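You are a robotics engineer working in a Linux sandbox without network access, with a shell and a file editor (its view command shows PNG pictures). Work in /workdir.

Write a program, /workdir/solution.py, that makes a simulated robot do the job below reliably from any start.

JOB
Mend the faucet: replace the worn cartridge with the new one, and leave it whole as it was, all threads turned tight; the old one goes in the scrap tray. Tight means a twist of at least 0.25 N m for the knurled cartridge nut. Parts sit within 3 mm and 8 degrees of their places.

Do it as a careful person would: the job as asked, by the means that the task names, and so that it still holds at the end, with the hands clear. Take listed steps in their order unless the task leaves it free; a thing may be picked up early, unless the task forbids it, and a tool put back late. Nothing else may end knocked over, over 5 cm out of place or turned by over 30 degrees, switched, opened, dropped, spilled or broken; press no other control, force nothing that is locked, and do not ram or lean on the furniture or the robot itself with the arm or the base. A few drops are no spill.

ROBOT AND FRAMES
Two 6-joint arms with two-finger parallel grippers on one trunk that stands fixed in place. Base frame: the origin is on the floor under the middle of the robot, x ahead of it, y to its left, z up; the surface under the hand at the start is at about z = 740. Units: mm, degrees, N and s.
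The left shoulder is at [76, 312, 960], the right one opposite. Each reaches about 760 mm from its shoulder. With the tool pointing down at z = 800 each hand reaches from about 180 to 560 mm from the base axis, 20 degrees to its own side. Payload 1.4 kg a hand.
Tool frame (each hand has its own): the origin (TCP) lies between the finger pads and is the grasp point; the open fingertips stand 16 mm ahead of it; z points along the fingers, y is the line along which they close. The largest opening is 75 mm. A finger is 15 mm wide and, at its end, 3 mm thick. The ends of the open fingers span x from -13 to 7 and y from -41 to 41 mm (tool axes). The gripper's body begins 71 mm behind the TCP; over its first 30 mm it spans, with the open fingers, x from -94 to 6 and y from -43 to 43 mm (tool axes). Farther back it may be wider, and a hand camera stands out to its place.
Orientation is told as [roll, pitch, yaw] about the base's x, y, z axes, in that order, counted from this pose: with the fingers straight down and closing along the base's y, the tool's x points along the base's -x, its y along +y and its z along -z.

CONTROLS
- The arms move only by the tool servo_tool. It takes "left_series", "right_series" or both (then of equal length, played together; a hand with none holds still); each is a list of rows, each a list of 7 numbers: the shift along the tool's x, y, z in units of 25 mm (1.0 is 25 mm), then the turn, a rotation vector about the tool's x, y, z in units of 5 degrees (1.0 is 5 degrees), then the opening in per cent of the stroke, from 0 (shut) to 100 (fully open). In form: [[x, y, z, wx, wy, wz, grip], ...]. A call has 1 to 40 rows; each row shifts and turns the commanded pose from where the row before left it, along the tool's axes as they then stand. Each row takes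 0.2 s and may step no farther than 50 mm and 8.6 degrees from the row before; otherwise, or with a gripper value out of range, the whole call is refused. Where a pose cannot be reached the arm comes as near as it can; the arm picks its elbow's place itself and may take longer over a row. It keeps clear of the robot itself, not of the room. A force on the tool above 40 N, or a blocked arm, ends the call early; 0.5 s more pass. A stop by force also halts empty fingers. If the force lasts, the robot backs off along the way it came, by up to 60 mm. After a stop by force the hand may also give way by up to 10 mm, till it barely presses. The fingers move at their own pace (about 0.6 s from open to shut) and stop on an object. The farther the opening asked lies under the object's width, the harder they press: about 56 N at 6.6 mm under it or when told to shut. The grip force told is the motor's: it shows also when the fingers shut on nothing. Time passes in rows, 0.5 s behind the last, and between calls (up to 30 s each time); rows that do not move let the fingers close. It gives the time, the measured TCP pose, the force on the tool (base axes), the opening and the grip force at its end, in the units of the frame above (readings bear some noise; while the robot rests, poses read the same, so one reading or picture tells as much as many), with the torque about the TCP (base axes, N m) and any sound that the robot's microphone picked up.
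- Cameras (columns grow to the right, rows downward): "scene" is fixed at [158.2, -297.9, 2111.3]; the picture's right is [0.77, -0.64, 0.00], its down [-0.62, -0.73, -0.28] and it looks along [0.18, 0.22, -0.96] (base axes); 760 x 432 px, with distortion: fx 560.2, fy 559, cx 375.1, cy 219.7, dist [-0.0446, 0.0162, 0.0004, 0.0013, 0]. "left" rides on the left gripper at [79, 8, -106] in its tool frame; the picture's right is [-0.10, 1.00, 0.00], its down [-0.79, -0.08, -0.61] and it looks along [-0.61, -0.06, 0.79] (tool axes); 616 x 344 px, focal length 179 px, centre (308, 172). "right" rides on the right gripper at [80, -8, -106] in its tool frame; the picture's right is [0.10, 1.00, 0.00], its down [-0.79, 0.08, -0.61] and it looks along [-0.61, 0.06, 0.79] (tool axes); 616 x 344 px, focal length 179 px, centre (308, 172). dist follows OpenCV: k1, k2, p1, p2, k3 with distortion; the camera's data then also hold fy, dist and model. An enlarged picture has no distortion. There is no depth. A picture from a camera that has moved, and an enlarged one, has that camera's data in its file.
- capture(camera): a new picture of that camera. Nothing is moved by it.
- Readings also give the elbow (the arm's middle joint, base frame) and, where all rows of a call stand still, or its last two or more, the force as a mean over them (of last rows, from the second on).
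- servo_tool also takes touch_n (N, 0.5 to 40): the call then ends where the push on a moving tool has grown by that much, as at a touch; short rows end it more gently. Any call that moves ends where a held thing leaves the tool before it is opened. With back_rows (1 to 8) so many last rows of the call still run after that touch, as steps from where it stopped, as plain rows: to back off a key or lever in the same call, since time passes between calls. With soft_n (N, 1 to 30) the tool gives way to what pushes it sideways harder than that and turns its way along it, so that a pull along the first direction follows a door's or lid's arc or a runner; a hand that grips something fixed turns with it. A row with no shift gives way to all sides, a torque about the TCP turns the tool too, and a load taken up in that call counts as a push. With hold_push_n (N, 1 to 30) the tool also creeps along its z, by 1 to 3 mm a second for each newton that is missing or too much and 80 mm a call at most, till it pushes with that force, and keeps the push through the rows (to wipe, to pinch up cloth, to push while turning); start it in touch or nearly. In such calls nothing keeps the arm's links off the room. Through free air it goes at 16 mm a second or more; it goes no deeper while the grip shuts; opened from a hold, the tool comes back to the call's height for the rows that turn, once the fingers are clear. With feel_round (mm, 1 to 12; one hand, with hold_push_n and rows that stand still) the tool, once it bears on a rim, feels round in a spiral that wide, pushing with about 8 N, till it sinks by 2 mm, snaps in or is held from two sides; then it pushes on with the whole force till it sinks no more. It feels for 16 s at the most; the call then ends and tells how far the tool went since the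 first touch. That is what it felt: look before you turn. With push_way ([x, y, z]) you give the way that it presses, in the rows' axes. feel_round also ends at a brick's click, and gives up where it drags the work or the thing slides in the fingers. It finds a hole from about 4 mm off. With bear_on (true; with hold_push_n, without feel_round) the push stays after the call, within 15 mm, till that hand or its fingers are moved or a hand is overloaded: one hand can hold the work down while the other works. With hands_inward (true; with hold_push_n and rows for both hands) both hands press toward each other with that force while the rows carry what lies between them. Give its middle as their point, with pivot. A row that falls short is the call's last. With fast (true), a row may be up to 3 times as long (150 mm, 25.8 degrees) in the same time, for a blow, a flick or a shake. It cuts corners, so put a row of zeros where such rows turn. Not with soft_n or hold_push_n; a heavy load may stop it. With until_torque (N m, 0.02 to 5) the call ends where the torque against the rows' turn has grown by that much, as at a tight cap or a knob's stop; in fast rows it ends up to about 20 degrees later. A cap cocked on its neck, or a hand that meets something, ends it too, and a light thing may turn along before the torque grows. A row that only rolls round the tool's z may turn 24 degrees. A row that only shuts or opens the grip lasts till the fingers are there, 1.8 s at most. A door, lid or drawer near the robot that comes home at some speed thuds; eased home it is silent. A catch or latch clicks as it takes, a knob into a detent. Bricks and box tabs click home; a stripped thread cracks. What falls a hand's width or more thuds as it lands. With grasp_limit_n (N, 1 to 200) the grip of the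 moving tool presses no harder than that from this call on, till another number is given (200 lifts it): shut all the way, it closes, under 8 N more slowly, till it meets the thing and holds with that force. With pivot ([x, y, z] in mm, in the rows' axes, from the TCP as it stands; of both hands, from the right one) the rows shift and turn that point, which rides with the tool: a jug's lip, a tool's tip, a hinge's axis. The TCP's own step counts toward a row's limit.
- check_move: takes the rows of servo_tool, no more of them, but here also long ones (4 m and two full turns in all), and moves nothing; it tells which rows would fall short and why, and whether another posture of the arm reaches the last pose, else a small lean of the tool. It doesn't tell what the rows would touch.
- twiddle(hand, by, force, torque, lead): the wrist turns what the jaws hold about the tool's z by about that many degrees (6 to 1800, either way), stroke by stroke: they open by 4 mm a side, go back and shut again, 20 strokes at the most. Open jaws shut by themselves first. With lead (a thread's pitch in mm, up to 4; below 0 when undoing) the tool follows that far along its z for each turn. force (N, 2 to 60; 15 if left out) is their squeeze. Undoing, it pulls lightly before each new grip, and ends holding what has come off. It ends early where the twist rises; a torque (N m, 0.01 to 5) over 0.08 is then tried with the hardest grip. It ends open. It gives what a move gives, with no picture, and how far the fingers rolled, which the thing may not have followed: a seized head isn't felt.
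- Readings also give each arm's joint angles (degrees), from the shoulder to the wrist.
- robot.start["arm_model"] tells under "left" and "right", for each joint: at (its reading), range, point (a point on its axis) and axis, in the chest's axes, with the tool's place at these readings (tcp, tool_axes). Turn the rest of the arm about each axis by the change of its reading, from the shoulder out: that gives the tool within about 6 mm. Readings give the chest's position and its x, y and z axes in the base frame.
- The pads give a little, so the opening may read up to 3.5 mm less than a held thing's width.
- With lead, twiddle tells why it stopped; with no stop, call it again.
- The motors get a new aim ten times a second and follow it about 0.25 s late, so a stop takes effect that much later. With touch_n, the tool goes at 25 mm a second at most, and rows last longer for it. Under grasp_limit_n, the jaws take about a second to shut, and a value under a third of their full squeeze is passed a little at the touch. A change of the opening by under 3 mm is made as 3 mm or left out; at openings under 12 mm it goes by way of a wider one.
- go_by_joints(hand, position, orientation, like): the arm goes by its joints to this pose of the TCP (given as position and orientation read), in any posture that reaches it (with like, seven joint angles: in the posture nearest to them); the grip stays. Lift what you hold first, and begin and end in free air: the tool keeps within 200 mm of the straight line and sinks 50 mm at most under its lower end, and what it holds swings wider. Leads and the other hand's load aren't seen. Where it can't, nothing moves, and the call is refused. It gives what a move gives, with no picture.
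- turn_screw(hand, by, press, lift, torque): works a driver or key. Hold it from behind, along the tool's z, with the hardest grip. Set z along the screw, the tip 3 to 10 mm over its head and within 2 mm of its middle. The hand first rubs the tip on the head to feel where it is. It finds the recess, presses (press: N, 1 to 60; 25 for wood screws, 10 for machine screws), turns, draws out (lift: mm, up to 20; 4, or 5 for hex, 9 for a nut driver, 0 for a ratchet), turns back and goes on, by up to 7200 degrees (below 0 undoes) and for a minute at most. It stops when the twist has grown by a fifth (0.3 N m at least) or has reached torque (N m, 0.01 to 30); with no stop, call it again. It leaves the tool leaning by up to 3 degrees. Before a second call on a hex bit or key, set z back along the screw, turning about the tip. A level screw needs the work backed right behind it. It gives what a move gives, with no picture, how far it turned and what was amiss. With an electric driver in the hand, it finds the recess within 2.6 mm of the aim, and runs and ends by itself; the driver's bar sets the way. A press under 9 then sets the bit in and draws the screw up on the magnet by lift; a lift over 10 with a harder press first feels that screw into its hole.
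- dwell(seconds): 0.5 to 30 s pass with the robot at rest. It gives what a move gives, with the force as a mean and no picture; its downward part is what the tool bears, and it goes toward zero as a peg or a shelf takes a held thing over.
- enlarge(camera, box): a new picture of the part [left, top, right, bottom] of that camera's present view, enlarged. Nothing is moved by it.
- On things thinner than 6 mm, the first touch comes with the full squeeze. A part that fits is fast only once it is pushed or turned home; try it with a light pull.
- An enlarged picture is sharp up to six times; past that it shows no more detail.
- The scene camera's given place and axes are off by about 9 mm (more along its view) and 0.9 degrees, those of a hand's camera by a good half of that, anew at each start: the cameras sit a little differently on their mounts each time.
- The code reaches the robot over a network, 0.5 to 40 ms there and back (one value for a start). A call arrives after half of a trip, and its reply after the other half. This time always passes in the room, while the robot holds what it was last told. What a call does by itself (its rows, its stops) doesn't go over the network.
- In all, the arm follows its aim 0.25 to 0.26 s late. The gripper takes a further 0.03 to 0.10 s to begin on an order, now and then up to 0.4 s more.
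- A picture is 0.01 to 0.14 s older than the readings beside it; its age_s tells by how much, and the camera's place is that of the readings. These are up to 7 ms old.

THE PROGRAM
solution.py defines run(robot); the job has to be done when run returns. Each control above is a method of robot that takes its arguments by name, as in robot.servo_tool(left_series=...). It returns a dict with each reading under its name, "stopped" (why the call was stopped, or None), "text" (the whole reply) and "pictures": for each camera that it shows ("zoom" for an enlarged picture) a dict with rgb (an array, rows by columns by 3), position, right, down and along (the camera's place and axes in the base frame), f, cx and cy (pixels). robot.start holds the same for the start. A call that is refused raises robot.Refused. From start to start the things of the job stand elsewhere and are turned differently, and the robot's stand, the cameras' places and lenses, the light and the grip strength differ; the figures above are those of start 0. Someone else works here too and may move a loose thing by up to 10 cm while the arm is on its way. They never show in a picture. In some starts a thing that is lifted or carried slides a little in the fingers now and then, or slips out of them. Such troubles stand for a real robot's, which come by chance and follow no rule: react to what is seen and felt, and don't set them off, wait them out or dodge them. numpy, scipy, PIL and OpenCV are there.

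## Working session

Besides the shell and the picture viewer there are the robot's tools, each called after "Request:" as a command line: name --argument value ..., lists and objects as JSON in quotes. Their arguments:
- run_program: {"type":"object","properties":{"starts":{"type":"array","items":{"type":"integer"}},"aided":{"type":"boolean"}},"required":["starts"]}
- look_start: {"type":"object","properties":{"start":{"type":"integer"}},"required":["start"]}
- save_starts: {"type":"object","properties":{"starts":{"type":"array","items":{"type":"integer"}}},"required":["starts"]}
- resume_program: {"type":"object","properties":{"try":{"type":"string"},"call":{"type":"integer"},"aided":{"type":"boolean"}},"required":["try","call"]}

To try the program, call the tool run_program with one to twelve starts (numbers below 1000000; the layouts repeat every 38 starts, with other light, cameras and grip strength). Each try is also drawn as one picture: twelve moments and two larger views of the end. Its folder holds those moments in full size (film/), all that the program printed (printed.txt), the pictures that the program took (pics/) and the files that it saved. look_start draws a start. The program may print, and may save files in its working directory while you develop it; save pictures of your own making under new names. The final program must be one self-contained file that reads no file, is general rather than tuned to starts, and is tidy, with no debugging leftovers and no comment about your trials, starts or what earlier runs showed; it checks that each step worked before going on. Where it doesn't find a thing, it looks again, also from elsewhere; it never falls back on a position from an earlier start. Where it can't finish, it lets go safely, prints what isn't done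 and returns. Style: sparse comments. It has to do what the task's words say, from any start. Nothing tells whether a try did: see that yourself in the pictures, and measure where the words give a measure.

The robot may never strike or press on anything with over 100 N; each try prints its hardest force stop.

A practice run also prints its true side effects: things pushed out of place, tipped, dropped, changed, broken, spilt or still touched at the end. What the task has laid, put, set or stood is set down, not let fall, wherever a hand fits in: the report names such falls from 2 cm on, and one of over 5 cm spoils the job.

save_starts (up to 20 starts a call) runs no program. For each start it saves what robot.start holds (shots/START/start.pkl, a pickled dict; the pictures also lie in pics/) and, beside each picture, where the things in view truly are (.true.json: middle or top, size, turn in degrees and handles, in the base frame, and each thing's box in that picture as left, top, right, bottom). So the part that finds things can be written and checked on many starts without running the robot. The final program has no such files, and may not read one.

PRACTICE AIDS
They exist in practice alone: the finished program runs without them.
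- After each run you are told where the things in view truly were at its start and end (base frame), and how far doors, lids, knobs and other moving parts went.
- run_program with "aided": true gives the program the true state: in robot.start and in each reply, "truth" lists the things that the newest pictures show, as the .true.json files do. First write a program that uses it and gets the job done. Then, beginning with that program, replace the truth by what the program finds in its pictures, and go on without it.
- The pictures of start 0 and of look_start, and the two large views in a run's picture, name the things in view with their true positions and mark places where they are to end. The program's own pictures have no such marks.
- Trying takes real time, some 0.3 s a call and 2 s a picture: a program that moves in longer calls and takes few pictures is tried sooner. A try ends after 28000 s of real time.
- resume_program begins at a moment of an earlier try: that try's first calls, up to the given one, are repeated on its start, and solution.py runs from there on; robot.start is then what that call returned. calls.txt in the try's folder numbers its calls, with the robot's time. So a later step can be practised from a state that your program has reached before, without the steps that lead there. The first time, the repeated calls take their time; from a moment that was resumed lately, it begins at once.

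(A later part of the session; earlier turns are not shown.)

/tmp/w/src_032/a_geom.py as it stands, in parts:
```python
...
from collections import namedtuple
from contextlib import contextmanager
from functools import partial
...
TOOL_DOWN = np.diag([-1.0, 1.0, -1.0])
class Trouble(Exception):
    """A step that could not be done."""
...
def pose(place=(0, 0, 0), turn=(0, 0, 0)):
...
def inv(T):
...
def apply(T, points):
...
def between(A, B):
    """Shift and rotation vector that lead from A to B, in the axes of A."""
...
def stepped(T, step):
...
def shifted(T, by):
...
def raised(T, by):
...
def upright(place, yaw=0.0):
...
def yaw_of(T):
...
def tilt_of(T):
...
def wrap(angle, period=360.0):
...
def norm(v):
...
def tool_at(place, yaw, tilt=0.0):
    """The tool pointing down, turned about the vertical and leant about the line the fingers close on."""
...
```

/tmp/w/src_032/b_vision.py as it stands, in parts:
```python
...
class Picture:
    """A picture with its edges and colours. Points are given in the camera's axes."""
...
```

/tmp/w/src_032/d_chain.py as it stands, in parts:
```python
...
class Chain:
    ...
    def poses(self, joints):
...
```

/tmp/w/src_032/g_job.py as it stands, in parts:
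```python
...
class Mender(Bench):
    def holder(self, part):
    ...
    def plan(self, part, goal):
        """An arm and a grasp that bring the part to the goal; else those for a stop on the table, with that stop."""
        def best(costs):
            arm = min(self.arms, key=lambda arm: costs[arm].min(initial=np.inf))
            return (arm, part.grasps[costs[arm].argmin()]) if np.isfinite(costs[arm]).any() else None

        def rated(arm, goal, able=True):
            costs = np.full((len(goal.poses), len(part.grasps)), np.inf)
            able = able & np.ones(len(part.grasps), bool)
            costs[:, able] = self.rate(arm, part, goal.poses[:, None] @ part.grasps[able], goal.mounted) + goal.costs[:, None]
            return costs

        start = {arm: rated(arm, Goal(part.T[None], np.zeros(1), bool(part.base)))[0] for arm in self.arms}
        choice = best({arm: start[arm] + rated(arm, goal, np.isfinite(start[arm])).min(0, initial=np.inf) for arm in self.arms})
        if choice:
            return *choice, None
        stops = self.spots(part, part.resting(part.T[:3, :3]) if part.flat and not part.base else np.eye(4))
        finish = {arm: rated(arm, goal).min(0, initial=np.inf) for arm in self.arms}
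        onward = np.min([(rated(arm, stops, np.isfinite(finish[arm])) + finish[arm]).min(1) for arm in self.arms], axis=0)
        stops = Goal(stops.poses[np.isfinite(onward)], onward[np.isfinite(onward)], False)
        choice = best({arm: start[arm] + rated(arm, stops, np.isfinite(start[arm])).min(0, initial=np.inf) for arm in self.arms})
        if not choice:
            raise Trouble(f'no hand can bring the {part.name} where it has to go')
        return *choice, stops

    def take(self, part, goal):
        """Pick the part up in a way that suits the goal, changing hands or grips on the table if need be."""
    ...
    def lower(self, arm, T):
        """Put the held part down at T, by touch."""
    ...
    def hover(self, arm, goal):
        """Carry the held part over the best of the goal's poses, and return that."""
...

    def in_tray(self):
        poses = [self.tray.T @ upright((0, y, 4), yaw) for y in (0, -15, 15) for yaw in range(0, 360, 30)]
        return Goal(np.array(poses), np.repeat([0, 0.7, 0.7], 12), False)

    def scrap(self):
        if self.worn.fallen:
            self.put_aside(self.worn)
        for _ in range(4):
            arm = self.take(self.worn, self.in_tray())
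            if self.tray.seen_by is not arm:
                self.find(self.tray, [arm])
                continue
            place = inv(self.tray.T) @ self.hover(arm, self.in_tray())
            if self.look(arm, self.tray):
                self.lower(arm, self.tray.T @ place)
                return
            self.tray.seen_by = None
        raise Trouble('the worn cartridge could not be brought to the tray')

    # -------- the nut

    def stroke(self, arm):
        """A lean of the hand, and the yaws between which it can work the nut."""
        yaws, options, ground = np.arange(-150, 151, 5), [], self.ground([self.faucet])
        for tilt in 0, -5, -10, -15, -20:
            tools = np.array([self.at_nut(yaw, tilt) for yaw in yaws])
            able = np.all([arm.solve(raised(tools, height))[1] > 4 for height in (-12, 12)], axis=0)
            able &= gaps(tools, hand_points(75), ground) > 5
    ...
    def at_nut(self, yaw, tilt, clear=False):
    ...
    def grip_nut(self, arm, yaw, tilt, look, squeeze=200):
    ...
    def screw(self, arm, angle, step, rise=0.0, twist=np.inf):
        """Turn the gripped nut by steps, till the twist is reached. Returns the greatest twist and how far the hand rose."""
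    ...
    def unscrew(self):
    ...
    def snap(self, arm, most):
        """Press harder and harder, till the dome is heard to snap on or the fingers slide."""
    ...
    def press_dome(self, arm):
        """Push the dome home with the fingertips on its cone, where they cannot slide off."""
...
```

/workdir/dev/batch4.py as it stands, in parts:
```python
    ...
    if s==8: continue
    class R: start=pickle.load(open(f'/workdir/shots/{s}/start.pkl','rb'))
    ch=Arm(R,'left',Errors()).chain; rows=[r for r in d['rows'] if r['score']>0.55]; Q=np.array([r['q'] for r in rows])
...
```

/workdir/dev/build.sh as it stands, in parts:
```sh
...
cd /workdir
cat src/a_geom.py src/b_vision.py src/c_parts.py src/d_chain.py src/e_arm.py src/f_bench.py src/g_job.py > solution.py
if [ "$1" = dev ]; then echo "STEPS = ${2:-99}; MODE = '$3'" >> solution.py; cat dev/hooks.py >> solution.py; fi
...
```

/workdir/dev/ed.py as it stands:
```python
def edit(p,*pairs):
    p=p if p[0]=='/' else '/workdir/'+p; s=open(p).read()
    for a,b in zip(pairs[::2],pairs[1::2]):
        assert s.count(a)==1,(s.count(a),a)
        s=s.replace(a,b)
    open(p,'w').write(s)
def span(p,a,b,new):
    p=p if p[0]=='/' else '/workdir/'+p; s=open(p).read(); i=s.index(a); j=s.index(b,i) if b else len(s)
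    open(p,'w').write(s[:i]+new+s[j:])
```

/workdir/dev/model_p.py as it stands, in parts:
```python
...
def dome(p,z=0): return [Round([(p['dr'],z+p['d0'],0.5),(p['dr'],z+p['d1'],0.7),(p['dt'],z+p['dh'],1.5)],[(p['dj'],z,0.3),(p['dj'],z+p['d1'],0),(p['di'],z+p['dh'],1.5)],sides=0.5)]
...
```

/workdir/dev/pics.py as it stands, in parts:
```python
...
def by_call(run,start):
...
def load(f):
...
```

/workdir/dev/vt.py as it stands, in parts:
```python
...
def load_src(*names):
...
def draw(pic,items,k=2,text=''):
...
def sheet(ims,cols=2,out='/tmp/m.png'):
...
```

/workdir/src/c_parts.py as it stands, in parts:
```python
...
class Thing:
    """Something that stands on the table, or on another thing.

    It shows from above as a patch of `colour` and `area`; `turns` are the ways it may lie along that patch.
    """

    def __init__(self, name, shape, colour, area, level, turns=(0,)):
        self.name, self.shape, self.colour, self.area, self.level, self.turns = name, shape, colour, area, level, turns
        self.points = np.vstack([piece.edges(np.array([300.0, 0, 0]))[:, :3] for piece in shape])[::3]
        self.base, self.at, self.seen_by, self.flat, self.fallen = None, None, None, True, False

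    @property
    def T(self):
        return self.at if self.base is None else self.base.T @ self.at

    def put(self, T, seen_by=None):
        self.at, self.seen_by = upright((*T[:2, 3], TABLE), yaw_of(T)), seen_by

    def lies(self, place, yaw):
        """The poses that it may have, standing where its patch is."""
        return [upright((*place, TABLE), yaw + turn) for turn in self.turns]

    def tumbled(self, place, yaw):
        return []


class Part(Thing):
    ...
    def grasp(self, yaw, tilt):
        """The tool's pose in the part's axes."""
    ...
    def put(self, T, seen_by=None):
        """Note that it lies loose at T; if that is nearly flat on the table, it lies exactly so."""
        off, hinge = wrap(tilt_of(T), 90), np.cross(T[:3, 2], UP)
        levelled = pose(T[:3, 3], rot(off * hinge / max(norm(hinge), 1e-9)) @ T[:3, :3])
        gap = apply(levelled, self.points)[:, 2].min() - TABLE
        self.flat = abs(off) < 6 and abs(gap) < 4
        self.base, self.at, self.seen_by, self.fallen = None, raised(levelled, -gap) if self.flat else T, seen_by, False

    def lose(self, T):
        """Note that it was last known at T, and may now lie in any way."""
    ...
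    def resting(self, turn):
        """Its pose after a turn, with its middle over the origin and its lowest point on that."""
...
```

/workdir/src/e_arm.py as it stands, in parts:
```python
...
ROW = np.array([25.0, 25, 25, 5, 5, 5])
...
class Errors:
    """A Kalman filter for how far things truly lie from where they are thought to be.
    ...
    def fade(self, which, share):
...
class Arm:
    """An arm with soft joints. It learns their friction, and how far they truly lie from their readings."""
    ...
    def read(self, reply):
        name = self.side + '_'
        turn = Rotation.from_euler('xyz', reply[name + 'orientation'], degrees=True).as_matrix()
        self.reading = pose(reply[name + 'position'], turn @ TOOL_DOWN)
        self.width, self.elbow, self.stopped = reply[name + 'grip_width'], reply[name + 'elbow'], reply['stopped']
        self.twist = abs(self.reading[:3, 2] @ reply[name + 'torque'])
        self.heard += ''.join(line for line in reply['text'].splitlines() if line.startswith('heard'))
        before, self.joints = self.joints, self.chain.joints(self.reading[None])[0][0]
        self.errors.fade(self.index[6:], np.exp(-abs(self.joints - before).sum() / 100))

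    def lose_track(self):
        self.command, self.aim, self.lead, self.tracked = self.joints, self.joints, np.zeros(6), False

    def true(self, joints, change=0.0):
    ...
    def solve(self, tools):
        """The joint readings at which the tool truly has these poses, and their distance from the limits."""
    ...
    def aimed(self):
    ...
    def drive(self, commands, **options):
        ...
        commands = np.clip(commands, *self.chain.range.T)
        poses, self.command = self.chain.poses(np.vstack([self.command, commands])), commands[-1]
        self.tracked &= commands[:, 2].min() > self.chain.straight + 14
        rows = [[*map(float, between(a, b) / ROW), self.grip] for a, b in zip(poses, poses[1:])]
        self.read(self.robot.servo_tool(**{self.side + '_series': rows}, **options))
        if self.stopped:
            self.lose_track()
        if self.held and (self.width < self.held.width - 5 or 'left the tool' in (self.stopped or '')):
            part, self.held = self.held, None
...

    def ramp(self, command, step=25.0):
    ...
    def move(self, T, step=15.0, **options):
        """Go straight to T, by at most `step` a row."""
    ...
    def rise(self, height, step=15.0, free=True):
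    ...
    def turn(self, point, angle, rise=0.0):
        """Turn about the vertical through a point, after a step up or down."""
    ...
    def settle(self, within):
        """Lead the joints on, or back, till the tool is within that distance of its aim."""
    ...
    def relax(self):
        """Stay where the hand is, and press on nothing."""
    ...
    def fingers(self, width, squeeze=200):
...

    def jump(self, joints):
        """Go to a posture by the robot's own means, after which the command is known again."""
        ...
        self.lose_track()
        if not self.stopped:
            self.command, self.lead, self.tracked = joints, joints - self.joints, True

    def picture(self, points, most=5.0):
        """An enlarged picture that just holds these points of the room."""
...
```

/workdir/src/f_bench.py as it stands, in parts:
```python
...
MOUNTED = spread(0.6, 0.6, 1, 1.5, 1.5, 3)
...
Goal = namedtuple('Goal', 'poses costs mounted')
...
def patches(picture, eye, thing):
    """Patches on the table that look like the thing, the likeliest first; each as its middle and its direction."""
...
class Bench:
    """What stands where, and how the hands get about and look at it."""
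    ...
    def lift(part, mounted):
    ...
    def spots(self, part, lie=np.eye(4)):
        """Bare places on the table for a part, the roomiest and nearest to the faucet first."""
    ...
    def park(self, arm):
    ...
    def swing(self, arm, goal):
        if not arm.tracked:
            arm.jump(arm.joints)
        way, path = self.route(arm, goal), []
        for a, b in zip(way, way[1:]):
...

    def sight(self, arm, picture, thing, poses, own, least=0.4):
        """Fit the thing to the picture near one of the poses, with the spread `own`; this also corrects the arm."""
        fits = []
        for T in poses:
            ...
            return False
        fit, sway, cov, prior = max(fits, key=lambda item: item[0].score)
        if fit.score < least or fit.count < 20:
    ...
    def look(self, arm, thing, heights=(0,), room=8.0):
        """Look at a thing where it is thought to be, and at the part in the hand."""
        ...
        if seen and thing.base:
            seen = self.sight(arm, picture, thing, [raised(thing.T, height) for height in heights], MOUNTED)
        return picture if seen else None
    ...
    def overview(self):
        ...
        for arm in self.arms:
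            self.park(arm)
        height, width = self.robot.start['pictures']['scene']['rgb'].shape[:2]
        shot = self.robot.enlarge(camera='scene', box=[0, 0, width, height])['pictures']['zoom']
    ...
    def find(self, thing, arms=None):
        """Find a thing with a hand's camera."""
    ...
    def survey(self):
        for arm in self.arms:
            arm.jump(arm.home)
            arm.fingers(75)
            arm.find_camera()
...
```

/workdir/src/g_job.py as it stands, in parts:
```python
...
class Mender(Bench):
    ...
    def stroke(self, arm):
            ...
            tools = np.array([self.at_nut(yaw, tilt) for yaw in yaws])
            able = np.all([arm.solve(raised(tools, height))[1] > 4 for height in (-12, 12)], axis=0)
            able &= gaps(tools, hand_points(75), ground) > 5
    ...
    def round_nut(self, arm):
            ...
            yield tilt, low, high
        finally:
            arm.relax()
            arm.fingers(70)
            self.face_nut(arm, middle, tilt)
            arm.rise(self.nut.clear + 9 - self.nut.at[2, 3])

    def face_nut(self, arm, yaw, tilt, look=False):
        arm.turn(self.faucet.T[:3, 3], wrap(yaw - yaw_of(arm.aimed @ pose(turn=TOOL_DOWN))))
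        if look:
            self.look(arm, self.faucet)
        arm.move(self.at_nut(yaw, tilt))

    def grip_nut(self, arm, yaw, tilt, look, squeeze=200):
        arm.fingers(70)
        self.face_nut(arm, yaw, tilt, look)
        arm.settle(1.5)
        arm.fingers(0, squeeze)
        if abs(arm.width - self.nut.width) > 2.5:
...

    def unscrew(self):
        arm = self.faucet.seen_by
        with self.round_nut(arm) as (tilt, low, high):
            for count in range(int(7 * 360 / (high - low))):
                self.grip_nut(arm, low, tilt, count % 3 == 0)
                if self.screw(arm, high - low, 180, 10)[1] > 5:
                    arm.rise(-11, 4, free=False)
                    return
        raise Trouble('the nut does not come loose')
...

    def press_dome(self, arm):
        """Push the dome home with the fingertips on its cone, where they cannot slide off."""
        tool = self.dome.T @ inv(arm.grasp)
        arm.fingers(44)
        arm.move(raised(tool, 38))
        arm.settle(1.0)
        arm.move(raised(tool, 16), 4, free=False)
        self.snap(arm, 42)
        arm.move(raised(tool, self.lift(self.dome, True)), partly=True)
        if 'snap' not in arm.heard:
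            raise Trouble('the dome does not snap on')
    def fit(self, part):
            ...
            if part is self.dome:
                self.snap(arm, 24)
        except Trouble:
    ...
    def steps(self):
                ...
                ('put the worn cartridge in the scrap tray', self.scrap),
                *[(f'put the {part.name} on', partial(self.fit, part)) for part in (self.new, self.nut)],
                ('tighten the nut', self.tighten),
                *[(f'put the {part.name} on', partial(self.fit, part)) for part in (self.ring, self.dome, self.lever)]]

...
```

```bash
cd /workdir && cat > /tmp/w/mv3.py <<'EOF'
import sys,pickle,numpy as np,re
sys.path.insert(0,'/workdir/dev')
from mv import *
from scipy.optimize import least_squares
np.set_printoptions(precision=2,suppress=True,linewidth=200)
PLAY = np.array([[-0.2, -0.95, -0.55, -0.35, -0.35, -0.33], [0.2, 0.6, 0.5, 0.3, 0.3, 0.25]])
run=sys.argv[1]
for s in sys.argv[2:]:
  M=pickle.load(open(f'/workdir/runs/{run}_start{s}/dbg.pkl','rb'))['moves']
  marks=[(int(l[1:5]),l.split('=====')[1].strip()) for l in open(f'/workdir/runs/{run}_start{s}/log.txt') if '=====' in l]+[(9999,'')]
  print('start',s)
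  for (a,name),(b,_) in zip(marks,marks[1:]):
    R=[]
    for m in M:
        if a<m['call']<=b and m['free'] and m['side']=='left':
            path=np.vstack([m['start'],m['path']]); way=path[-1]-path[max(0,len(path)-5)]
            r=m['path'][-1]+m['lead']-m['end']-np.where(way>0,PLAY[1],PLAY[0])
            R.append(np.where(abs(way)>0.5,r,np.nan))
    if R:
        import warnings; warnings.simplefilter('ignore'); print('  ',a,name[:28].ljust(28),len(R),np.nanmedian(R,0))
EOF
python3 /tmp/w/mv3.py 032 18 3 8 4
```

```text
start 18
   0 find the faucet, the new car 1 [-0.01  0.01  0.12 -0.21 -0.22 -0.09]
   10 take the lever off           8 [ 0.24 -0.04 -0.29  0.07  0.13  0.05]
   31 take the dome off            8 [ 0.04 -0.11  0.28 -0.24 -0.05  0.2 ]
   55 take the ring off            8 [ 0.14  0.2  -0.42  0.1  -0.31  0.23]
   75 take the nut off             25 [ 0.33  0.19  0.04 -0.06  0.17  0.78]
   202 put the worn cartridge in th 9 [ 0.33  0.51 -0.67  0.25   nan  1.37]
   224 views                        3 [ 0.08 -0.53 -0.07 -0.25  0.15  1.57]
   230 put the new cartridge on     18 [-0.13  0.67 -0.57  0.12  0.49  0.97]
   280 put the nut on               9 [ 0.18  0.02 -0.11 -0.06  0.27  1.45]
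   311 tighten the nut              18 [ 0.    0.1   0.17  0.06 -0.06  1.14]
   495 put the ring on              25 [ 0.12  1.26 -1.62  0.47  0.08  0.82]
   569 put the dome on              10 [ 0.32 -0.09  0.51 -0.67   nan  1.24]
   610 put the lever on             71 [ 0.3   1.5  -0.32 -0.09  0.28  1.14]
   853 put the lever on             27 [-0.39  1.09 -0.12 -0.53 -0.18  0.58]
start 3
   0 find the faucet, the new car 1 [ 0.01  0.25 -0.25  0.31 -0.03 -0.01]
   10 take the lever off           8 [  nan  0.14 -0.2   0.16  0.15  0.21]
   32 take the dome off            8 [-0.18  0.07  0.07 -0.04 -0.23  0.1 ]
   52 take the ring off            8 [ 0.26 -0.14  0.39 -0.37  0.3   0.27]
   73 take the nut off             25 [-0.01  0.12  0.1  -0.3  -0.13  0.69]
   202 put the worn cartridge in th 9 [-0.01  0.59 -0.69  0.18   nan  0.5 ]
   250 views                        2 [ 0.06  0.44 -0.4  -0.26  0.06  0.45]
   256 put the new cartridge on     23 [-0.13  0.2   0.14 -0.25  0.18  0.52]
   322 put the nut on               9 [-0.03  0.23 -0.15  0.14  0.24  0.74]
   346 tighten the nut              18 [-0.18  0.8  -0.58  0.38 -0.05  0.57]
   524 put the ring on              10 [-0.04  0.51 -1.01  0.44 -0.05  0.08]
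   555 put the ring on              17 [-0.14  0.66 -1.19  0.74 -0.08  0.04]
   601 put the dome on              7 [-0.07  0.29 -0.81  0.57 -0.06  0.29]
   615 put the dome on              1 [0.15 0.52  nan 0.39  nan 0.31]
start 8
   0 find the faucet, the new car 1 [ 0.17 -0.23  0.15 -0.14  0.03 -0.02]
   10 take the lever off           8 [-0.03 -0.01 -0.01 -0.04  0.07 -0.03]
   30 take the dome off            8 [-0.24 -0.09  0.02 -0.11 -0.01  0.06]
   51 take the ring off            8 [ 0.   -0.04  0.17  0.01 -0.04  0.07]
   71 take the nut off             29 [-0.13 -0.41  1.09 -0.81 -0.05  0.23]
   215 put the worn cartridge in th 8 [ 0.11  0.08 -0.18 -0.57   nan  0.67]
start 4
   0 find the faucet, the new car 1 [-0.13  0.16 -0.05  0.08 -0.32   nan]
   10 take the lever off           8 [ 0.07  0.22 -0.25  0.04  0.12  0.01]
   30 take the dome off            8 [  nan  0.08  0.1  -0.21   nan   nan]
   53 take the ring off            8 [-0.16  0.11  0.09 -0.13  0.02 -0.2 ]
   73 take the nut off             25 [-0.15  0.61 -1.43  1.22  0.15 -0.13]
   285 take the nut off             17 [ 0.06 -0.46 -1.23  1.68  0.52  0.26]
   365 put the worn cartridge in th 9 [ 0.03 -0.75 -0.89  1.74  0.46  0.41]
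   415 views                        1 [ 0.08 -0.67 -0.96  1.67   nan  0.11]
   422 put the new cartridge on     13 [ 0.12 -0.71 -0.99  1.55  0.53  0.31]
   491 put the nut on               9 [ 0.1  -0.74 -1.26  1.42  0.78  0.2 ]
   515 tighten the nut              18 [ 0.39 -0.06 -1.05  1.41  0.56  0.4 ]
   716 put the ring on              9 [ 0.6  -0.26 -0.18  0.13  0.55  0.6 ]
   743 put the dome on              10 [ 0.63 -0.5   0.08 -0.05  0.78  0.45]
   781 put the lever on             19 [ 0.53 -0.96  0.24  0.05  0.11  0.74]
```

```bash
cd /workdir && sed -n 84,92p runs/032_start18/calls.txt | cut -c1-300; cat > /tmp/w/mv4.py <<'EOF'
import sys,pickle,numpy as np
np.set_printoptions(precision=2,suppress=True,linewidth=200)
PLAY = np.array([[-0.2, -0.95, -0.55, -0.35, -0.35, -0.33], [0.2, 0.6, 0.5, 0.3, 0.3, 0.25]])
M=pickle.load(open(f'/workdir/runs/{sys.argv[1]}_start{sys.argv[2]}/dbg.pkl','rb'))['moves']
for m in M:
    if int(sys.argv[3])<=m['call']<=int(sys.argv[4]) and m['grip']>0 and abs(m['path'][-1]-m['start']).max()>40:
        print(m['call'],len(m['path']),'q',m['end'].round(0),'cmd-q',m['path'][-1]+m['lead']-m['end'])
EOF
python3 /tmp/w/mv4.py 032 18 70 500;python3 /tmp/w/mv4.py 032 4 70 300
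```

```text
84 129.2 s servo_tool
85 130.3 s servo_tool
86 131.0 s servo_tool
87 135.9 s servo_tool
88 137.1 s servo_tool
89 138.6 s servo_tool
90 143.5 s servo_tool
91 144.2 s servo_tool
92 145.9 s servo_tool
77 17 q [-4. 44. 61. 74. 91. -2.] cmd-q [-0.16 -1.04  0.87 -0.79  0.12 -0.01]
82 13 q [  1.  41.  80.  58.  91. -60.] cmd-q [ 0.45 -0.97  0.75 -0.54 -0.1  -0.15]
90 22 q [  1.  41.  80.  58.  91. -59.] cmd-q [ 0.26 -0.85  0.43 -0.37  0.19 -0.48]
97 22 q [  1.  40.  81.  58.  91. -59.] cmd-q [ 0.26 -0.72  0.22 -0.32  0.08 -0.22]
104 22 q [  1.  40.  81.  58.  90. -59.] cmd-q [ 0.33 -0.65  0.16 -0.17 -0.03 -0.2 ]
112 22 q [  1.  40.  80.  59.  91. -59.] cmd-q [ 0.36 -0.83  0.23 -0.14  0.09  0.1 ]
120 22 q [  1.  40.  80.  58.  91. -59.] cmd-q [ 0.33 -1.01  0.73 -0.61 -0.14  0.09]
127 22 q [  1.  40.  80.  58.  91. -59.] cmd-q [ 0.5  -0.88  0.3  -0.26 -0.05  0.25]
137 22 q [  2.  40.  81.  58.  90. -59.] cmd-q [ 0.32 -1.    0.47 -0.17 -0.11  0.31]
145 22 q [  2.  40.  81.  58.  90. -59.] cmd-q [ 0.3  -0.95  0.67 -0.51 -0.08  0.52]
152 22 q [  2.  39.  81.  58.  90. -59.] cmd-q [ 0.36 -0.7   0.22 -0.24 -0.1   0.64]
160 22 q [  1.  39.  81.  58.  91. -60.] cmd-q [ 0.3  -0.68  0.1  -0.11 -0.13  0.66]
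168 22 q [  2.  40.  80.  59.  91. -59.] cmd-q [ 0.33 -0.72  0.02 -0.22 -0.06  0.69]
177 13 q [-3. 45. 71. 62. 91. -1.] cmd-q [ 0.31  0.45 -0.02  0.08 -0.33  0.56]
204 14 q [  2.  33.  80.  66.  91. -87.] cmd-q [-0.03  1.05  0.14 -0.17  0.51  1.  ]
225 16 q [-29.   5.  90.  83.  91. -30.] cmd-q [ 0.24 -1.69  0.97  0.05 -0.06  2.24]
229 12 q [ 35.  30.  85.  49.  88. -10.] cmd-q [ 0.04  1.59 -2.2   0.2  -0.2   0.68]
258 20 q [ 12.  50.  56.  71.  91. 100.] cmd-q [-0.48  1.44 -1.51  1.1   0.24  1.41]
282 17 q [  6.  10. 126.  38.  89. -25.] cmd-q [ 0.38 -0.55  0.67 -0.81 -0.18  1.82]
313 12 q [-4. 43. 63. 73. 91. -2.] cmd-q [-0.3   0.71 -0.52  0.44  0.45  1.57]
318 13 q [-8. 40. 80. 58. 91. 56.] cmd-q [-0.4  -0.81  0.17  0.08  0.08  1.58]
332 22 q [-8. 40. 80. 58. 92. 57.] cmd-q [-0.21 -0.76  0.19  0.08  0.27  1.37]
344 22 q [-8. 40. 80. 59. 91. 56.] cmd-q [-0.4  -1.06  0.75 -0.39  0.14  1.46]
358 22 q [-9. 41. 80. 58. 91. 56.] cmd-q [-0.24 -1.29  1.09 -0.57  0.1   1.75]
373 22 q [-8. 41. 79. 59. 91. 57.] cmd-q [-0.4  -1.28  0.92 -0.44  0.03  1.1 ]
386 22 q [-8. 40. 80. 58. 91. 57.] cmd-q [-0.28 -0.98  0.62 -0.31  0.16  1.38]
398 22 q [-8. 41. 79. 59. 92. 57.] cmd-q [-0.23 -1.25  1.3  -0.62  0.19  1.42]
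411 22 q [-9. 41. 79. 59. 92. 56.] cmd-q [-0.18 -1.01  0.83 -0.66  0.12  1.31]
426 22 q [-8. 40. 81. 57. 92. 57.] cmd-q [-0.25 -0.81  0.49 -0.26  0.04  1.25]
438 22 q [-8. 41. 79. 59. 92. 56.] cmd-q [-0.17 -1.25  1.23 -0.61  0.11  1.5 ]
451 22 q [-8. 40. 81. 57. 92. 56.] cmd-q [-0.21 -0.55  0.2  -0.23  0.26  1.32]
463 22 q [-9. 41. 80. 58. 91. 56.] cmd-q [ 0.01 -0.9   0.72 -0.6   0.15  1.31]
497 16 q [45. 38. 87. 54. 91. 45.] cmd-q [ 0.32  0.81 -2.09  0.58  0.15  1.02]
75 11 q [20. 59. 33. 79. 88. -0.] cmd-q [-0.35  1.17 -1.23  0.59 -0.36 -0.41]
80 13 q [ 20.  58.  47.  71.  80. -62.] cmd-q [ 0.03  0.53 -0.19  0.35 -0.43 -0.64]
92 22 q [ 21.  59.  45.  72.  81. -61.] cmd-q [ 0.08 -1.31  1.04 -0.34 -0.31 -0.5 ]
99 22 q [ 21.  59.  47.  71.  80. -62.] cmd-q [ 0.2  -1.14  0.3  -0.29 -0.22 -0.41]
110 22 q [ 21.  58.  47.  71.  81. -62.] cmd-q [ 0.24 -1.08  0.24 -0.02 -0.27 -0.4 ]
122 22 q [ 21.  59.  46.  72.  81. -62.] cmd-q [ 0.2  -0.79 -0.49  0.49 -0.22 -0.2 ]
130 22 q [ 21.  58.  48.  71.  80. -61.] cmd-q [ 0.22 -0.58 -0.85  0.72 -0.1  -0.56]
141 22 q [ 21.  58.  49.  70.  81. -61.] cmd-q [ 0.13 -0.28 -1.26  1.04 -0.1  -0.51]
153 22 q [ 21.  57.  50.  69.  79. -62.] cmd-q [ 0.16  1.06 -2.01  1.22 -0.13 -0.19]
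160 22 q [ 20.  56.  50.  68.  79. -61.] cmd-q [ 0.03  1.26 -2.26  1.61 -0.13 -0.68]
169 22 q [ 21.  58.  47.  71.  80. -62.] cmd-q [ 0.25  0.04 -2.02  1.12 -0.16 -0.26]
181 22 q [ 21.  58.  48.  69.  79. -61.] cmd-q [ 0.16  1.13 -2.43  1.58 -0.04 -0.44]
192 22 q [ 21.  57.  48.  69.  80. -62.] cmd-q [ 0.07  1.27 -2.61  2.16 -0.2  -0.52]
203 22 q [ 21.  57.  48.  70.  80. -61.] cmd-q [ 0.05  1.02 -2.23  1.99 -0.22 -0.66]
211 22 q [ 21.  59.  46.  71.  79. -62.] cmd-q [ 0.17  0.84 -2.09  1.52  0.06 -0.48]
222 22 q [ 21.  57.  48.  71.  80. -62.] cmd-q [ 0.14  0.1  -3.15  2.43  0.07 -0.33]
232 22 q [ 20.  59.  46.  71.  80. -62.] cmd-q [ 0.25  0.98 -2.6   2.05 -0.07 -0.36]
243 22 q [ 21.  57.  48.  70.  80. -62.] cmd-q [ 0.17  1.09 -2.68  2.15 -0.06 -0.4 ]
252 22 q [ 21.  59.  45.  72.  79. -62.] cmd-q [ 0.19  0.51 -1.92  1.76  0.11 -0.35]
263 22 q [ 21.  57.  51.  68.  80. -61.] cmd-q [-0.02 -0.64 -2.31  2.23 -0.03 -0.63]
274 22 q [ 21.  57.  48.  70.  80. -61.] cmd-q [ 0.1  -1.29 -1.09  1.48 -0.16 -0.54]
283 13 q [20. 58. 48. 65. 89. -0.] cmd-q [ 0.06 -1.1  -1.52  1.32 -0.16 -0.52]
292 13 q [ 20.  59.  45.  72.  79. -62.] cmd-q [ 0.18  0.11 -1.23  1.27 -0.01 -0.35]
```

```bash
cd /workdir && cat > solution.py <<'EOF'
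import numpy as np
def run(robot):
    def show(tag,d): print(tag,d['left_position'],d['left_orientation'])
    def wig():
        robot.servo_tool(left_series=[[0.5,0.5,0.5,1,0,0,100],[0,0,0,-1,0,0,100],[-0.5,-0.5,-0.5,0,0,0,100]])
        return robot.servo_tool(left_series=[[0,0,0,0,0,0,100]]*2)
    robot.go_by_joints(hand='left',position=[420,300,950],orientation=[0,0,0])
    show('start',wig())
    for v in 0.004,0.0004:
        for k in range(5 if v>0.001 else 12): robot.servo_tool(left_series=[[v,0,0,0,0,v*3 if v<0.001 and 0 else v,100]]*40)
        show(str(v),wig())
    for k in range(20): robot.servo_tool(left_series=[[0,0,0,0,0,0,100]])
    show('zeros',wig())
    for k in range(6):
        robot.servo_tool(left_series=[[0,0,0,0,0,1.5,100]]*10); robot.servo_tool(left_series=[[0,0,0,0,0,-0.5,100]]*30)
    show('turns',wig())
    from scipy.spatial.transform import Rotation as R
    def arc(a):
        r=R.from_euler('z',a,degrees=True).as_matrix(); p=np.array([-44.,0,0]); s=p-r@p
        return [float(s[0]/25),float(s[1]/25),0,0,0,a/5,100]
    for k in range(6):
        robot.servo_tool(left_series=[arc(7.5)]*10); robot.servo_tool(left_series=[arc(-2.5)]*30)
    show('arcs',wig())
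EOF
```

```text
(no output)
```

Request:
run_program --starts '[18]' --aided true

```text
start 18: the program ran to its end; ended at 281 s after 74 calls; force stops 0; side effects: none; picture: runs/033_start18/film.png
truly, at the start (base frame, mm): new cartridge middle [590.0, 150.0, 778.0], turned -5.0 degrees; faucet lever middle [475.0, 366.0, 872.0], turned -180.0 degrees; faucet dome middle [475.0, 330.0, 842.0], turned -180.0 degrees; scrap tray top [413.0, 216.0, 744.0], turned -22.0 degrees; bleach cup middle [230.0, 340.0, 756.0], turned -82.0 degrees; scrap tray middle [413.0, 216.0, 751.0], turned -22.0 degrees; cup cover middle [290.0, 140.0, 749.0], turned -86.0 degrees
truly, at the end (base frame, mm): new cartridge middle [590.0, 150.0, 778.0], turned -5.0 degrees; faucet lever middle [475.0, 366.0, 872.0], turned -180.0 degrees; faucet dome middle [475.0, 330.0, 842.0], turned -180.0 degrees; scrap tray top [413.0, 216.0, 744.0], turned -22.0 degrees; scrap tray middle [413.0, 216.0, 751.0], turned -22.0 degrees; bleach cup middle [230.0, 340.0, 756.0], turned -82.0 degrees; cup cover middle [290.0, 140.0, 749.0], turned -86.0 degrees; leaflet middle [779.0, 248.0, 873.0], turned -91.0 degrees
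start [418.4, 301.2, 953.3] [-0.4, -0.8, 0.0]
0.004 [398.1, 302.0, 952.2] [-0.5, -0.7, -3.9]
0.0004 [399.1, 301.9, 952.9] [-0.5, -1.0, -4.1]
zeros [398.6, 301.5, 951.2] [-0.3, -0.8, -4.1]
turns [399.6, 300.8, 952.4] [-0.3, -0.7, -4.1]
arcs [395.2, 305.2, 953.1] [-0.5, -0.5, -4.2]
```

```bash
cd /workdir && python3 - <<'EOF'
import sys; sys.path.insert(0,'/workdir/dev')
from ed import *
edit('src/e_arm.py',
'''        poses, self.command = self.chain.poses(np.vstack([self.command, commands])), commands[-1]
        self.tracked &= commands[:, 2].min() > self.chain.straight + 14
        rows = [[*map(float, between(a, b) / ROW), self.grip] for a, b in zip(poses, poses[1:])]
''','''        self.command, rows = commands[-1], []
        self.tracked &= commands[:, 2].min() > self.chain.straight + 14
        for T in self.chain.poses(commands):
            # The robot reads three decimals; what is rounded off goes into the next row.
            row = np.round(between(self.sent, T) / ROW, 3)
            self.sent = stepped(self.sent, row * ROW)
            rows.append([*map(float, row), self.grip])
''',
"        self.command, self.aim, self.lead, self.tracked = self.joints, self.joints, np.zeros(6), False\n",
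"        self.command, self.aim, self.lead, self.sent, self.tracked = self.joints, self.joints, np.zeros(6), self.reading, False\n",
"            self.command, self.lead, self.tracked = joints, joints - self.joints, True\n",
"            self.command, self.lead, self.sent, self.tracked = joints, joints - self.joints, reading, True\n")
EOF
cat src/a_geom.py src/b_vision.py src/c_parts.py src/d_chain.py src/e_arm.py > solution.py; cat >> solution.py <<'EOF'
np.set_printoptions(precision=2, suppress=True)
def run(robot):
    arm=Arm(robot,'left',Errors()); T=tool_at((450,300,950),0,-10); q=arm.solve(T)[0][0]
    def probe(tag):
        out=[]
        for s in 1,-1:
            arm.ramp(q+s*3); arm.ramp(q); out.append(q-arm.joints)
        print(tag,np.mean(out,0)); arm.aim=q
    arm.jump(q); probe('start'); probe('again')
    for k in range(3):
        for i in range(6):
            arm.turn(T[:3,3],-60); arm.turn(T[:3,3],120,10); arm.relax(); arm.turn(T[:3,3],-20);arm.turn(T[:3,3],-40); arm.move(T)
        probe('strokes')
    arm.jump(q); probe('jumped')
EOF
```

```text
(no output)
```

Request:
run_program --starts '[18]' --aided true

```text
start 18: the program ran to its end; ended at 292 s after 134 calls; force stops 0; side effects: none; picture: runs/034_start18/film.png
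truly, at the start (base frame, mm): new cartridge middle [590.0, 150.0, 778.0], turned -5.0 degrees; faucet lever middle [475.0, 366.0, 872.0], turned -180.0 degrees; faucet dome middle [475.0, 330.0, 842.0], turned -180.0 degrees; scrap tray top [413.0, 216.0, 744.0], turned -22.0 degrees; bleach cup middle [230.0, 340.0, 756.0], turned -82.0 degrees; scrap tray middle [413.0, 216.0, 751.0], turned -22.0 degrees; cup cover middle [290.0, 140.0, 749.0], turned -86.0 degrees
truly, at the end (base frame, mm): new cartridge middle [590.0, 150.0, 778.0], turned -5.0 degrees; faucet lever middle [475.0, 366.0, 872.0], turned -180.0 degrees; faucet dome middle [475.0, 330.0, 842.0], turned -180.0 degrees; scrap tray top [413.0, 216.0, 744.0], turned -22.0 degrees; scrap tray middle [413.0, 216.0, 751.0], turned -22.0 degrees; bleach cup middle [230.0, 340.0, 756.0], turned -82.0 degrees; cup cover middle [290.0, 140.0, 749.0], turned -86.0 degrees; leaflet middle [779.0, 248.0, 873.0], turned -91.0 degrees
start [ 0.   -0.19  0.2  -0.17  0.06 -0.05]
again [-0.05  0.15 -0.5   0.04 -0.01  0.2 ]
strokes [-0.14  1.   -1.54  1.08 -0.39  0.01]
strokes [-0.02  1.63 -2.05  1.07 -0.27  0.62]
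strokes [-0.45  1.49 -1.68  0.79 -0.73  0.59]
jumped [ 0.02 -0.24 -0.08 -0.04 -0.01 -0.13]
```

```bash
cd /workdir && python3 - <<'EOF'
import sys; sys.path.insert(0,'/workdir/dev')
from ed import *
span('src/e_arm.py','        self.command, rows = commands[-1], []','        self.read(self.robot.servo_tool(','''        poses, self.command = self.chain.poses(np.vstack([self.command, commands])), commands[-1]
        rows = [[*map(float, between(a, b) / ROW), self.grip] for a, b in zip(poses, poses[1:])]
''')
span('src/e_arm.py','    def jump(self, joints):','    def picture(','''    def anchor(self):
        """Give the command afresh as a whole pose, since the sum of many rows drifts."""
        T = self.chain.poses(self.command[None])[0]
        angles = Rotation.from_matrix(T[:3, :3] @ TOOL_DOWN).as_euler('xyz', degrees=True)
        with suppress(self.robot.Refused):
            self.read(self.robot.go_by_joints(hand=self.side, position=T[:3, 3].tolist(), orientation=angles.tolist(),
                                              like=np.insert(self.joints, 2, 0).tolist()))

''')
edit('src/e_arm.py',
"        self.command, self.aim, self.lead, self.sent, self.tracked = self.joints, self.joints, np.zeros(6), self.reading, False\n",
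"        self.command, self.aim, self.lead = self.joints, self.joints, np.zeros(6)\n",
'''        self.errors.fade(self.index[6:], np.exp(-abs(self.joints - before).sum() / 100))
''','''        self.errors.fade(self.index[6:], np.exp(-abs(self.joints - before).sum() / 100))
        if self.stopped:
            self.lose_track()
''',
'''        if self.stopped:
            self.lose_track()
        if self.held and''','''        if self.held and''')
edit('src/a_geom.py',"from contextlib import contextmanager","from contextlib import contextmanager, suppress")
edit('src/f_bench.py','''        if not arm.tracked:
            arm.jump(arm.joints)
''','''        arm.anchor()
''',
"            arm.jump(arm.home)\n","            self.park(arm)\n",
'''    def sight(self, arm, picture, thing, poses, own, least=0.4):
        """Fit the thing to the picture near one of the poses, with the spread `own`; this also corrects the arm."""
''','''    def sight(self, arm, picture, thing, poses, own, least=0.4, favour=0.0):
        """Fit the thing to the picture near one of the poses, with the spread `own`; this also corrects the arm.

        The first pose is given up only for one that fits better by `favour`.
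        """
''',
"key=lambda item: item[0].score)","key=lambda item: item[0].score + favour * (item is fits[0]))",
"for height in heights], MOUNTED)","for height in heights], MOUNTED, favour=0.05)")
span('src/g_job.py','        finally:\n            arm.relax()','    def grip_nut(','''        finally:
            arm.relax()
            if not arm.held:
                arm.fingers(70)
            self.face_nut(arm, middle)
            arm.rise(self.at_nut(middle, tilt, True)[2, 3] - arm.aimed[2, 3], 6, free=False)

    def face_nut(self, arm, yaw):
        arm.turn(self.faucet.T[:3, 3], wrap(yaw - yaw_of(arm.aimed @ pose(turn=TOOL_DOWN))))

''')
edit('src/g_job.py','''        self.face_nut(arm, yaw, tilt, look)
        arm.settle(1.5)
''','''        self.face_nut(arm, yaw)
        arm.anchor()
        if look:
            self.look(arm, self.faucet)
        arm.move(self.at_nut(yaw, tilt))
        arm.settle(1.5)
''',
'''    def unscrew(self):
''','''    def unscrew(self):
        """Turn the nut back under a light pull, till it comes up with the hand."""
''',
'''                if self.screw(arm, high - low, 180, 10)[1] > 5:
                    arm.rise(-11, 4, free=False)
''','''                if self.screw(arm, high - low, 180, 16)[1] > 7:
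                    arm.held, arm.grasp, self.nut.base = self.nut, inv(self.nut.grasp(0, tilt)), None
''',
"for height in (-12, 12)]","for height in (-12, 16)]",
"self.snap(arm, 24)","self.snap(arm, 27)",
"(f'put the {part.name} on', partial(self.fit, part)) for part in (self.new, self.nut)","(f'fit the {part.name}', partial(self.fit, part)) for part in (self.new, self.nut)",
"(f'put the {part.name} on', partial(self.fit, part)) for part in (self.ring,","(f'fit the {part.name}', partial(self.fit, part)) for part in (self.ring,")
span('src/g_job.py','    def press_dome(','        self.snap(arm, 42)','''    def press_dome(self, arm):
        """Push the dome home with the fingertips on its top rim, where they cannot slide off."""
        tool = self.dome.T @ pose((0, 0, 32), arm.grasp[:3, :3].T) @ pose((-5, 0, -17))
        arm.fingers(34)
        arm.move(raised(tool, 5), 10)
        arm.settle(1.0)
        arm.move(raised(tool, -5), 4, free=False)
''')
edit('src/g_job.py',"        arm.move(raised(tool, self.lift(self.dome, True)), partly=True)\n","        arm.rise(30)\n")
EOF
cat > /tmp/w/pt.py <<'EOF'
import sys; sys.path.insert(0,'/workdir/dev')
from pics import *
g=load_src('a_geom','b_vision','c_parts','d_chain','e_arm','f_bench'); globals().update({k:v for k,v in g.items() if k[0]!='_'})
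ims=[]
for s in (0,1,3,4,5,6,10,11,13,14,18):
    class R: start=pickle.load(open(f'/workdir/shots/{s}/start.pkl','rb'))
    b=Bench(R); V=pickle.load(open(f'/workdir/runs/032_start{s}/dbg.pkl','rb'))['views']; files=by_call('032',s); line_=f'{s}'
    for name,call,eye,covered,hue,things in V:
        pic=Picture(load(files[call])); pic.covered=covered; pic.table_hue=hue
        for part in (b.dome,b.lever,b.ring,b.nut) if name=='scene' else (getattr(b,name),):
            T=things[part.name]; mid=apply(T,part.points).mean(0)[:2]; part.lose(shifted(T,(60,60,0)))
            F=patches(pic,eye,part); d=[round(norm(m-mid)) for m,_ in F]
            line_+=f' | {name[:2]}:{part.name} {d}'
        if name!='scene' and s in (0,4,11,14): ims.append(draw(pic,[],0.6,f'{s} {name}'))
    print(line_)
sheet(ims,4)
EOF
python3 /tmp/w/pt.py
```

```text
0 | sc:dome [13, 152, 183] | sc:lever [16, 126, 174] | sc:ring [2] | sc:nut [9] | do:dome [3, 137, 134] | le:lever [16, 91, 126]
1 | sc:dome [8, 157, 125] | sc:lever [35, 249, 191] | sc:ring [12] | sc:nut [7] | do:dome [151, 127, 20] | le:lever [22, 194]
3 | sc:dome [130, 5, 122] | sc:lever [17, 188, 237] | sc:ring [7] | sc:nut [6] | do:dome [1, 115, 137] | le:lever [15, 146, 289]
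4 | sc:dome [4, 153, 112] | sc:lever [19, 128, 111] | sc:ring [4] | sc:nut [4] | do:dome [6, 103, 128] | le:lever [15, 110, 100]
5 | sc:dome [5, 124, 230] | sc:lever [20, 122, 145] | sc:ring [6] | sc:nut [7] | do:dome [4, 192] | le:lever [17, 233]
6 | sc:dome [7, 120, 171] | sc:lever [13, 132, 155] | sc:ring [8] | sc:nut [7] | do:dome [4, 163, 127] | le:lever [6, 127, 165]
10 | sc:dome [110, 11, 128] | sc:lever [27, 153, 162] | sc:ring [9] | sc:nut [11] | do:dome [1, 136, 93] | le:lever [17, 128, 146]
11 | sc:dome [6, 106, 127] | sc:lever [16, 108, 110] | sc:ring [4] | sc:nut [7] | do:dome [7, 102, 117] | le:lever [15, 129, 100]
13 | sc:dome [30, 99, 188] | sc:lever [36, 129, 98] | sc:ring [29] | sc:nut [27] | do:dome [12, 125] | le:lever [16, 86, 125]
14 | sc:dome [4, 227, 345] | sc:lever [19, 140, 133] | sc:ring [1] | sc:nut [2] | do:dome [4, 185, 333] | le:lever [19, 128, 201]
18 | sc:dome [16, 134, 145] | sc:lever [28, 121, 328] | sc:ring [11] | sc:nut [15] | do:dome [134, 13, 149] | le:lever [15, 123]
```

View /tmp/m.png

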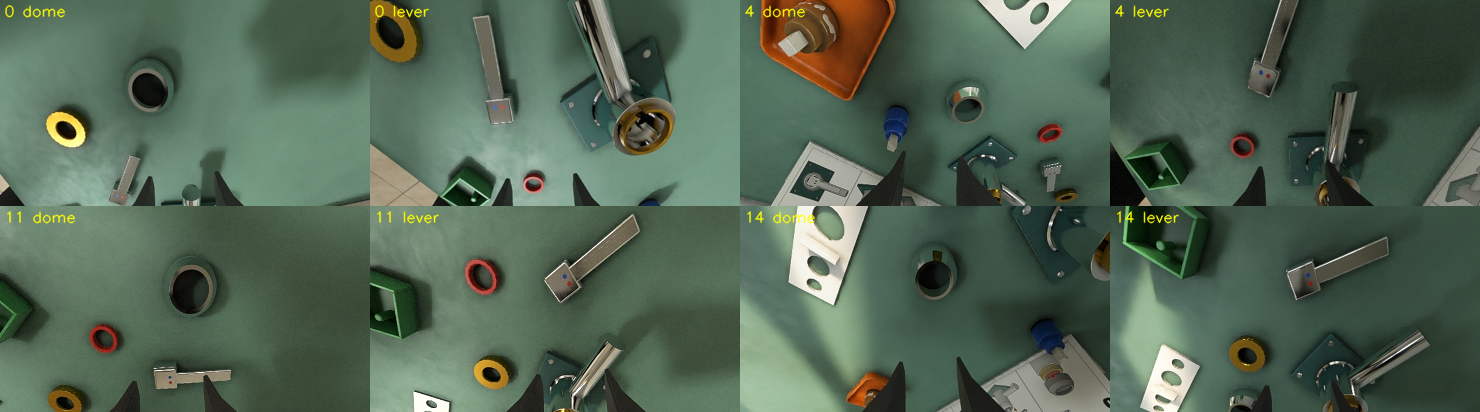

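```bash
cd /workdir && python3 - <<'EOF'
import sys; sys.path.insert(0,'/workdir/dev')
from ed import *
span('src/g_job.py','    def in_tray(self):','    # -------- the nut','''    def in_tray(self):
        poses = [self.tray.T @ upright((0, y, 4), yaw) @ self.worn.lie for y in (0, -15, 15) for yaw in range(0, 360, 30)]
        return Goal(np.array(poses), np.repeat([0, 0.7, 0.7], 12), False)

    def scrap(self):
        worn = self.worn
        for _ in range(6):
            if worn.fallen:
                self.find(worn)
            if not self.holder(worn) and np.all(abs(apply(inv(self.tray.T) @ worn.T, worn.points)[:, :2]) < (52, 67)):
                return
            arm = self.take(worn, self.in_tray())
            if self.tray.seen_by is not arm:
                self.find(self.tray, [arm])
                continue
            place = inv(self.tray.T) @ self.hover(arm, self.in_tray())
            if not self.look(arm, self.tray):
                self.tray.seen_by = None
                continue
            self.lower(arm, self.tray.T @ place)
            if not self.look(arm, worn):
                worn.lose(worn.T)
        raise Trouble('the worn cartridge could not be brought to the tray')

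''')
edit('src/g_job.py',"self.spots(part, part.resting(part.T[:3, :3]) if part.flat and not part.base else np.eye(4))","self.spots(part, part.lie)")
edit('src/c_parts.py','''    def lies(self, place, yaw):
        if len(self.turns) == 1:''','''    @property
    def lie(self):
        """The way to set it down: as it lies if that is flat on its side or top, else upright."""
        return self.resting(self.T[:3, :3]) if self.flat and tilt_of(self.T) > 45 else np.eye(4)

    def lies(self, place, yaw):
        if len(self.turns) == 1:''',"abs(gap) < 4","abs(gap) < 3.5")
EOF
for s in 1 13; do cat runs/032_start$s/printed.txt; n=$(grep -n "slipped" runs/032_start$s/log.txt | head -1 | cut -d: -f1); sed -n "$((n-5)),$((n+14))p" runs/032_start$s/log.txt | sed -E 's/ match [0-9.]* / /; s/  */ /g; s/ d\[[^]]*\]//; s/^\[ ?([0-9]+) [0-9.]*\]/\1/' | cut -c1-170; done
```

```text
put the nut on: the nut slipped out of the fingers
The faucet is mended.
calls 700 pics 89 real 1094 cpu 69
299 travel l (519.5,236.2,838.0 y90.0 t0.0) err [-0.03 -1.54 1.98]
300 sight l nut True n1 score 0.76 cnt 110 -> (520.0,236.5,740.0 y90.0 t0.0) TRUE [524.0, 240.0] foot 740.0 y149 t0
303 sight l nut True n1 score 0.74 cnt 109 -> (520.7,237.7,740.0 y90.0 t0.0) TRUE [524.0, 240.0] foot 740.0 y149 t0
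307 close_on nut True w 47.3 tool (523.4,233.6,757.8 y90.0 t0.4)
308 STOP stopped in row 12 (left hand): the held thing left the tool; the commanded pose is now the measured one
308 pick TROUBLE the nut slipped out of the fingers
308 fit TROUBLE the nut slipped out of the fingers
308 ===== put the nut on
310 travel l (523.1,236.7,900.0 y90.0 t0.0) err [ 0.3 -0.11 -2.12]
312 sight l nut True n25 score 0.78 cnt 114 -> (522.5,240.9,740.0 y90.1 t0.0) TRUE [527.0, 242.0] foot 740.0 y150 t0
312 find nut flat True base False
312 plan nut left (522.5,237.9,758.0 y90.1 t0.0) stops False
314 travel l (522.5,237.9,838.0 y90.1 t0.0) err [ 1.31 0.45 -1.91]
315 sight l nut True n1 score 0.76 cnt 110 -> (523.4,240.9,740.0 y90.1 t0.0) TRUE [527.0, 242.0] foot 740.0 y150 t0
318 sight l nut True n1 score 0.73 cnt 108 -> (524.0,239.8,740.0 y90.1 t0.0) TRUE [527.0, 242.0] foot 740.0 y150 t0
322 close_on nut True w 47.3 tool (524.2,237.1,757.2 y90.4 t0.1)
324 pick nut True
325 travel l (421.8,325.8,905.0 y91.5 t0.0) err [-0.05 0.87 -2.8 ]
326 sight_held nut True n2 score 0.73 cnt 84 -> (421.6,329.8,884.4 y91.7 t0.5) TRUE [425.0, 328.0] foot 883.0 y151 t0
326 sight l faucet True n1 score 0.68 cnt 342 -> (421.8,329.3,740.0 y1.5 t0.0) 
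take the nut off: the nut slipped out of the fingers
put the ring on: the ring does not sit right
The faucet is mended.
calls 695 pics 100 real 1083 cpu 74
193 sight l nut True n1 score 0.75 cnt 85 -> (468.4,121.4,834.3 y-2.7 t0.6) TRUE [475.0, 130.0] foot 834.0 y57 t0
196 sight l faucet True n1 score 0.71 cnt 367 -> (468.7,121.7,740.0 y-2.7 t0.0) 
196 sight l nut True n1 score 0.80 cnt 87 -> (468.8,121.9,834.1 y-2.7 t0.4) TRUE [475.0, 130.0] foot 834.0 y57 t0
200 close_on nut True w 47.0 tool (469.7,123.8,851.7 y-123.1 t0.7)
201 STOP stopped in row 12 (left hand): the held thing left the tool; the commanded pose is now the measured one
201 pick TROUBLE the nut slipped out of the fingers
201 ===== take the nut off
203 travel l (444.9,145.5,990.6 y-45.0 t15.0) err [ 1.89 -0.31 1.4 ]
204 sight l faucet True n1 score 0.53 cnt 335 -> (468.4,121.8,740.0 y-2.7 t0.0) 
204 sight l nut True n30 score 0.75 cnt 87 -> (467.2,122.7,835.5 y-3.1 t0.5) TRUE [475.0, 130.0] foot 834.0 y59 t0
204 find nut flat False base True
204 plan nut left (468.9,125.4,853.4 y-123.1 t0.5) stops False
206 travel l (468.9,125.4,905.0 y-123.1 t0.5) err [1.35 1.4 0.12]
207 sight l faucet True n1 score 0.66 cnt 351 -> (468.2,121.6,740.0 y-2.7 t0.0) 
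207 sight l nut True n1 score 0.74 cnt 85 -> (467.5,122.4,835.0 y-3.1 t0.2) TRUE [475.0, 130.0] foot 834.0 y59 t0
210 sight l faucet True n1 score 0.65 cnt 334 -> (468.0,121.6,740.0 y-2.6 t0.0) 
210 sight l nut True n1 score 0.77 cnt 84 -> (467.7,122.3,834.8 y-3.0 t0.2) TRUE [475.0, 130.0] foot 834.0 y59 t0
213 close_on nut True w 46.8 tool (469.1,125.4,853.1 y-122.7 t0.3)
215 pick nut True
217 travel l (520.0,277.0,838.0 y90.0 t0.0) err [-0.81 -1.27 -3.26]
```

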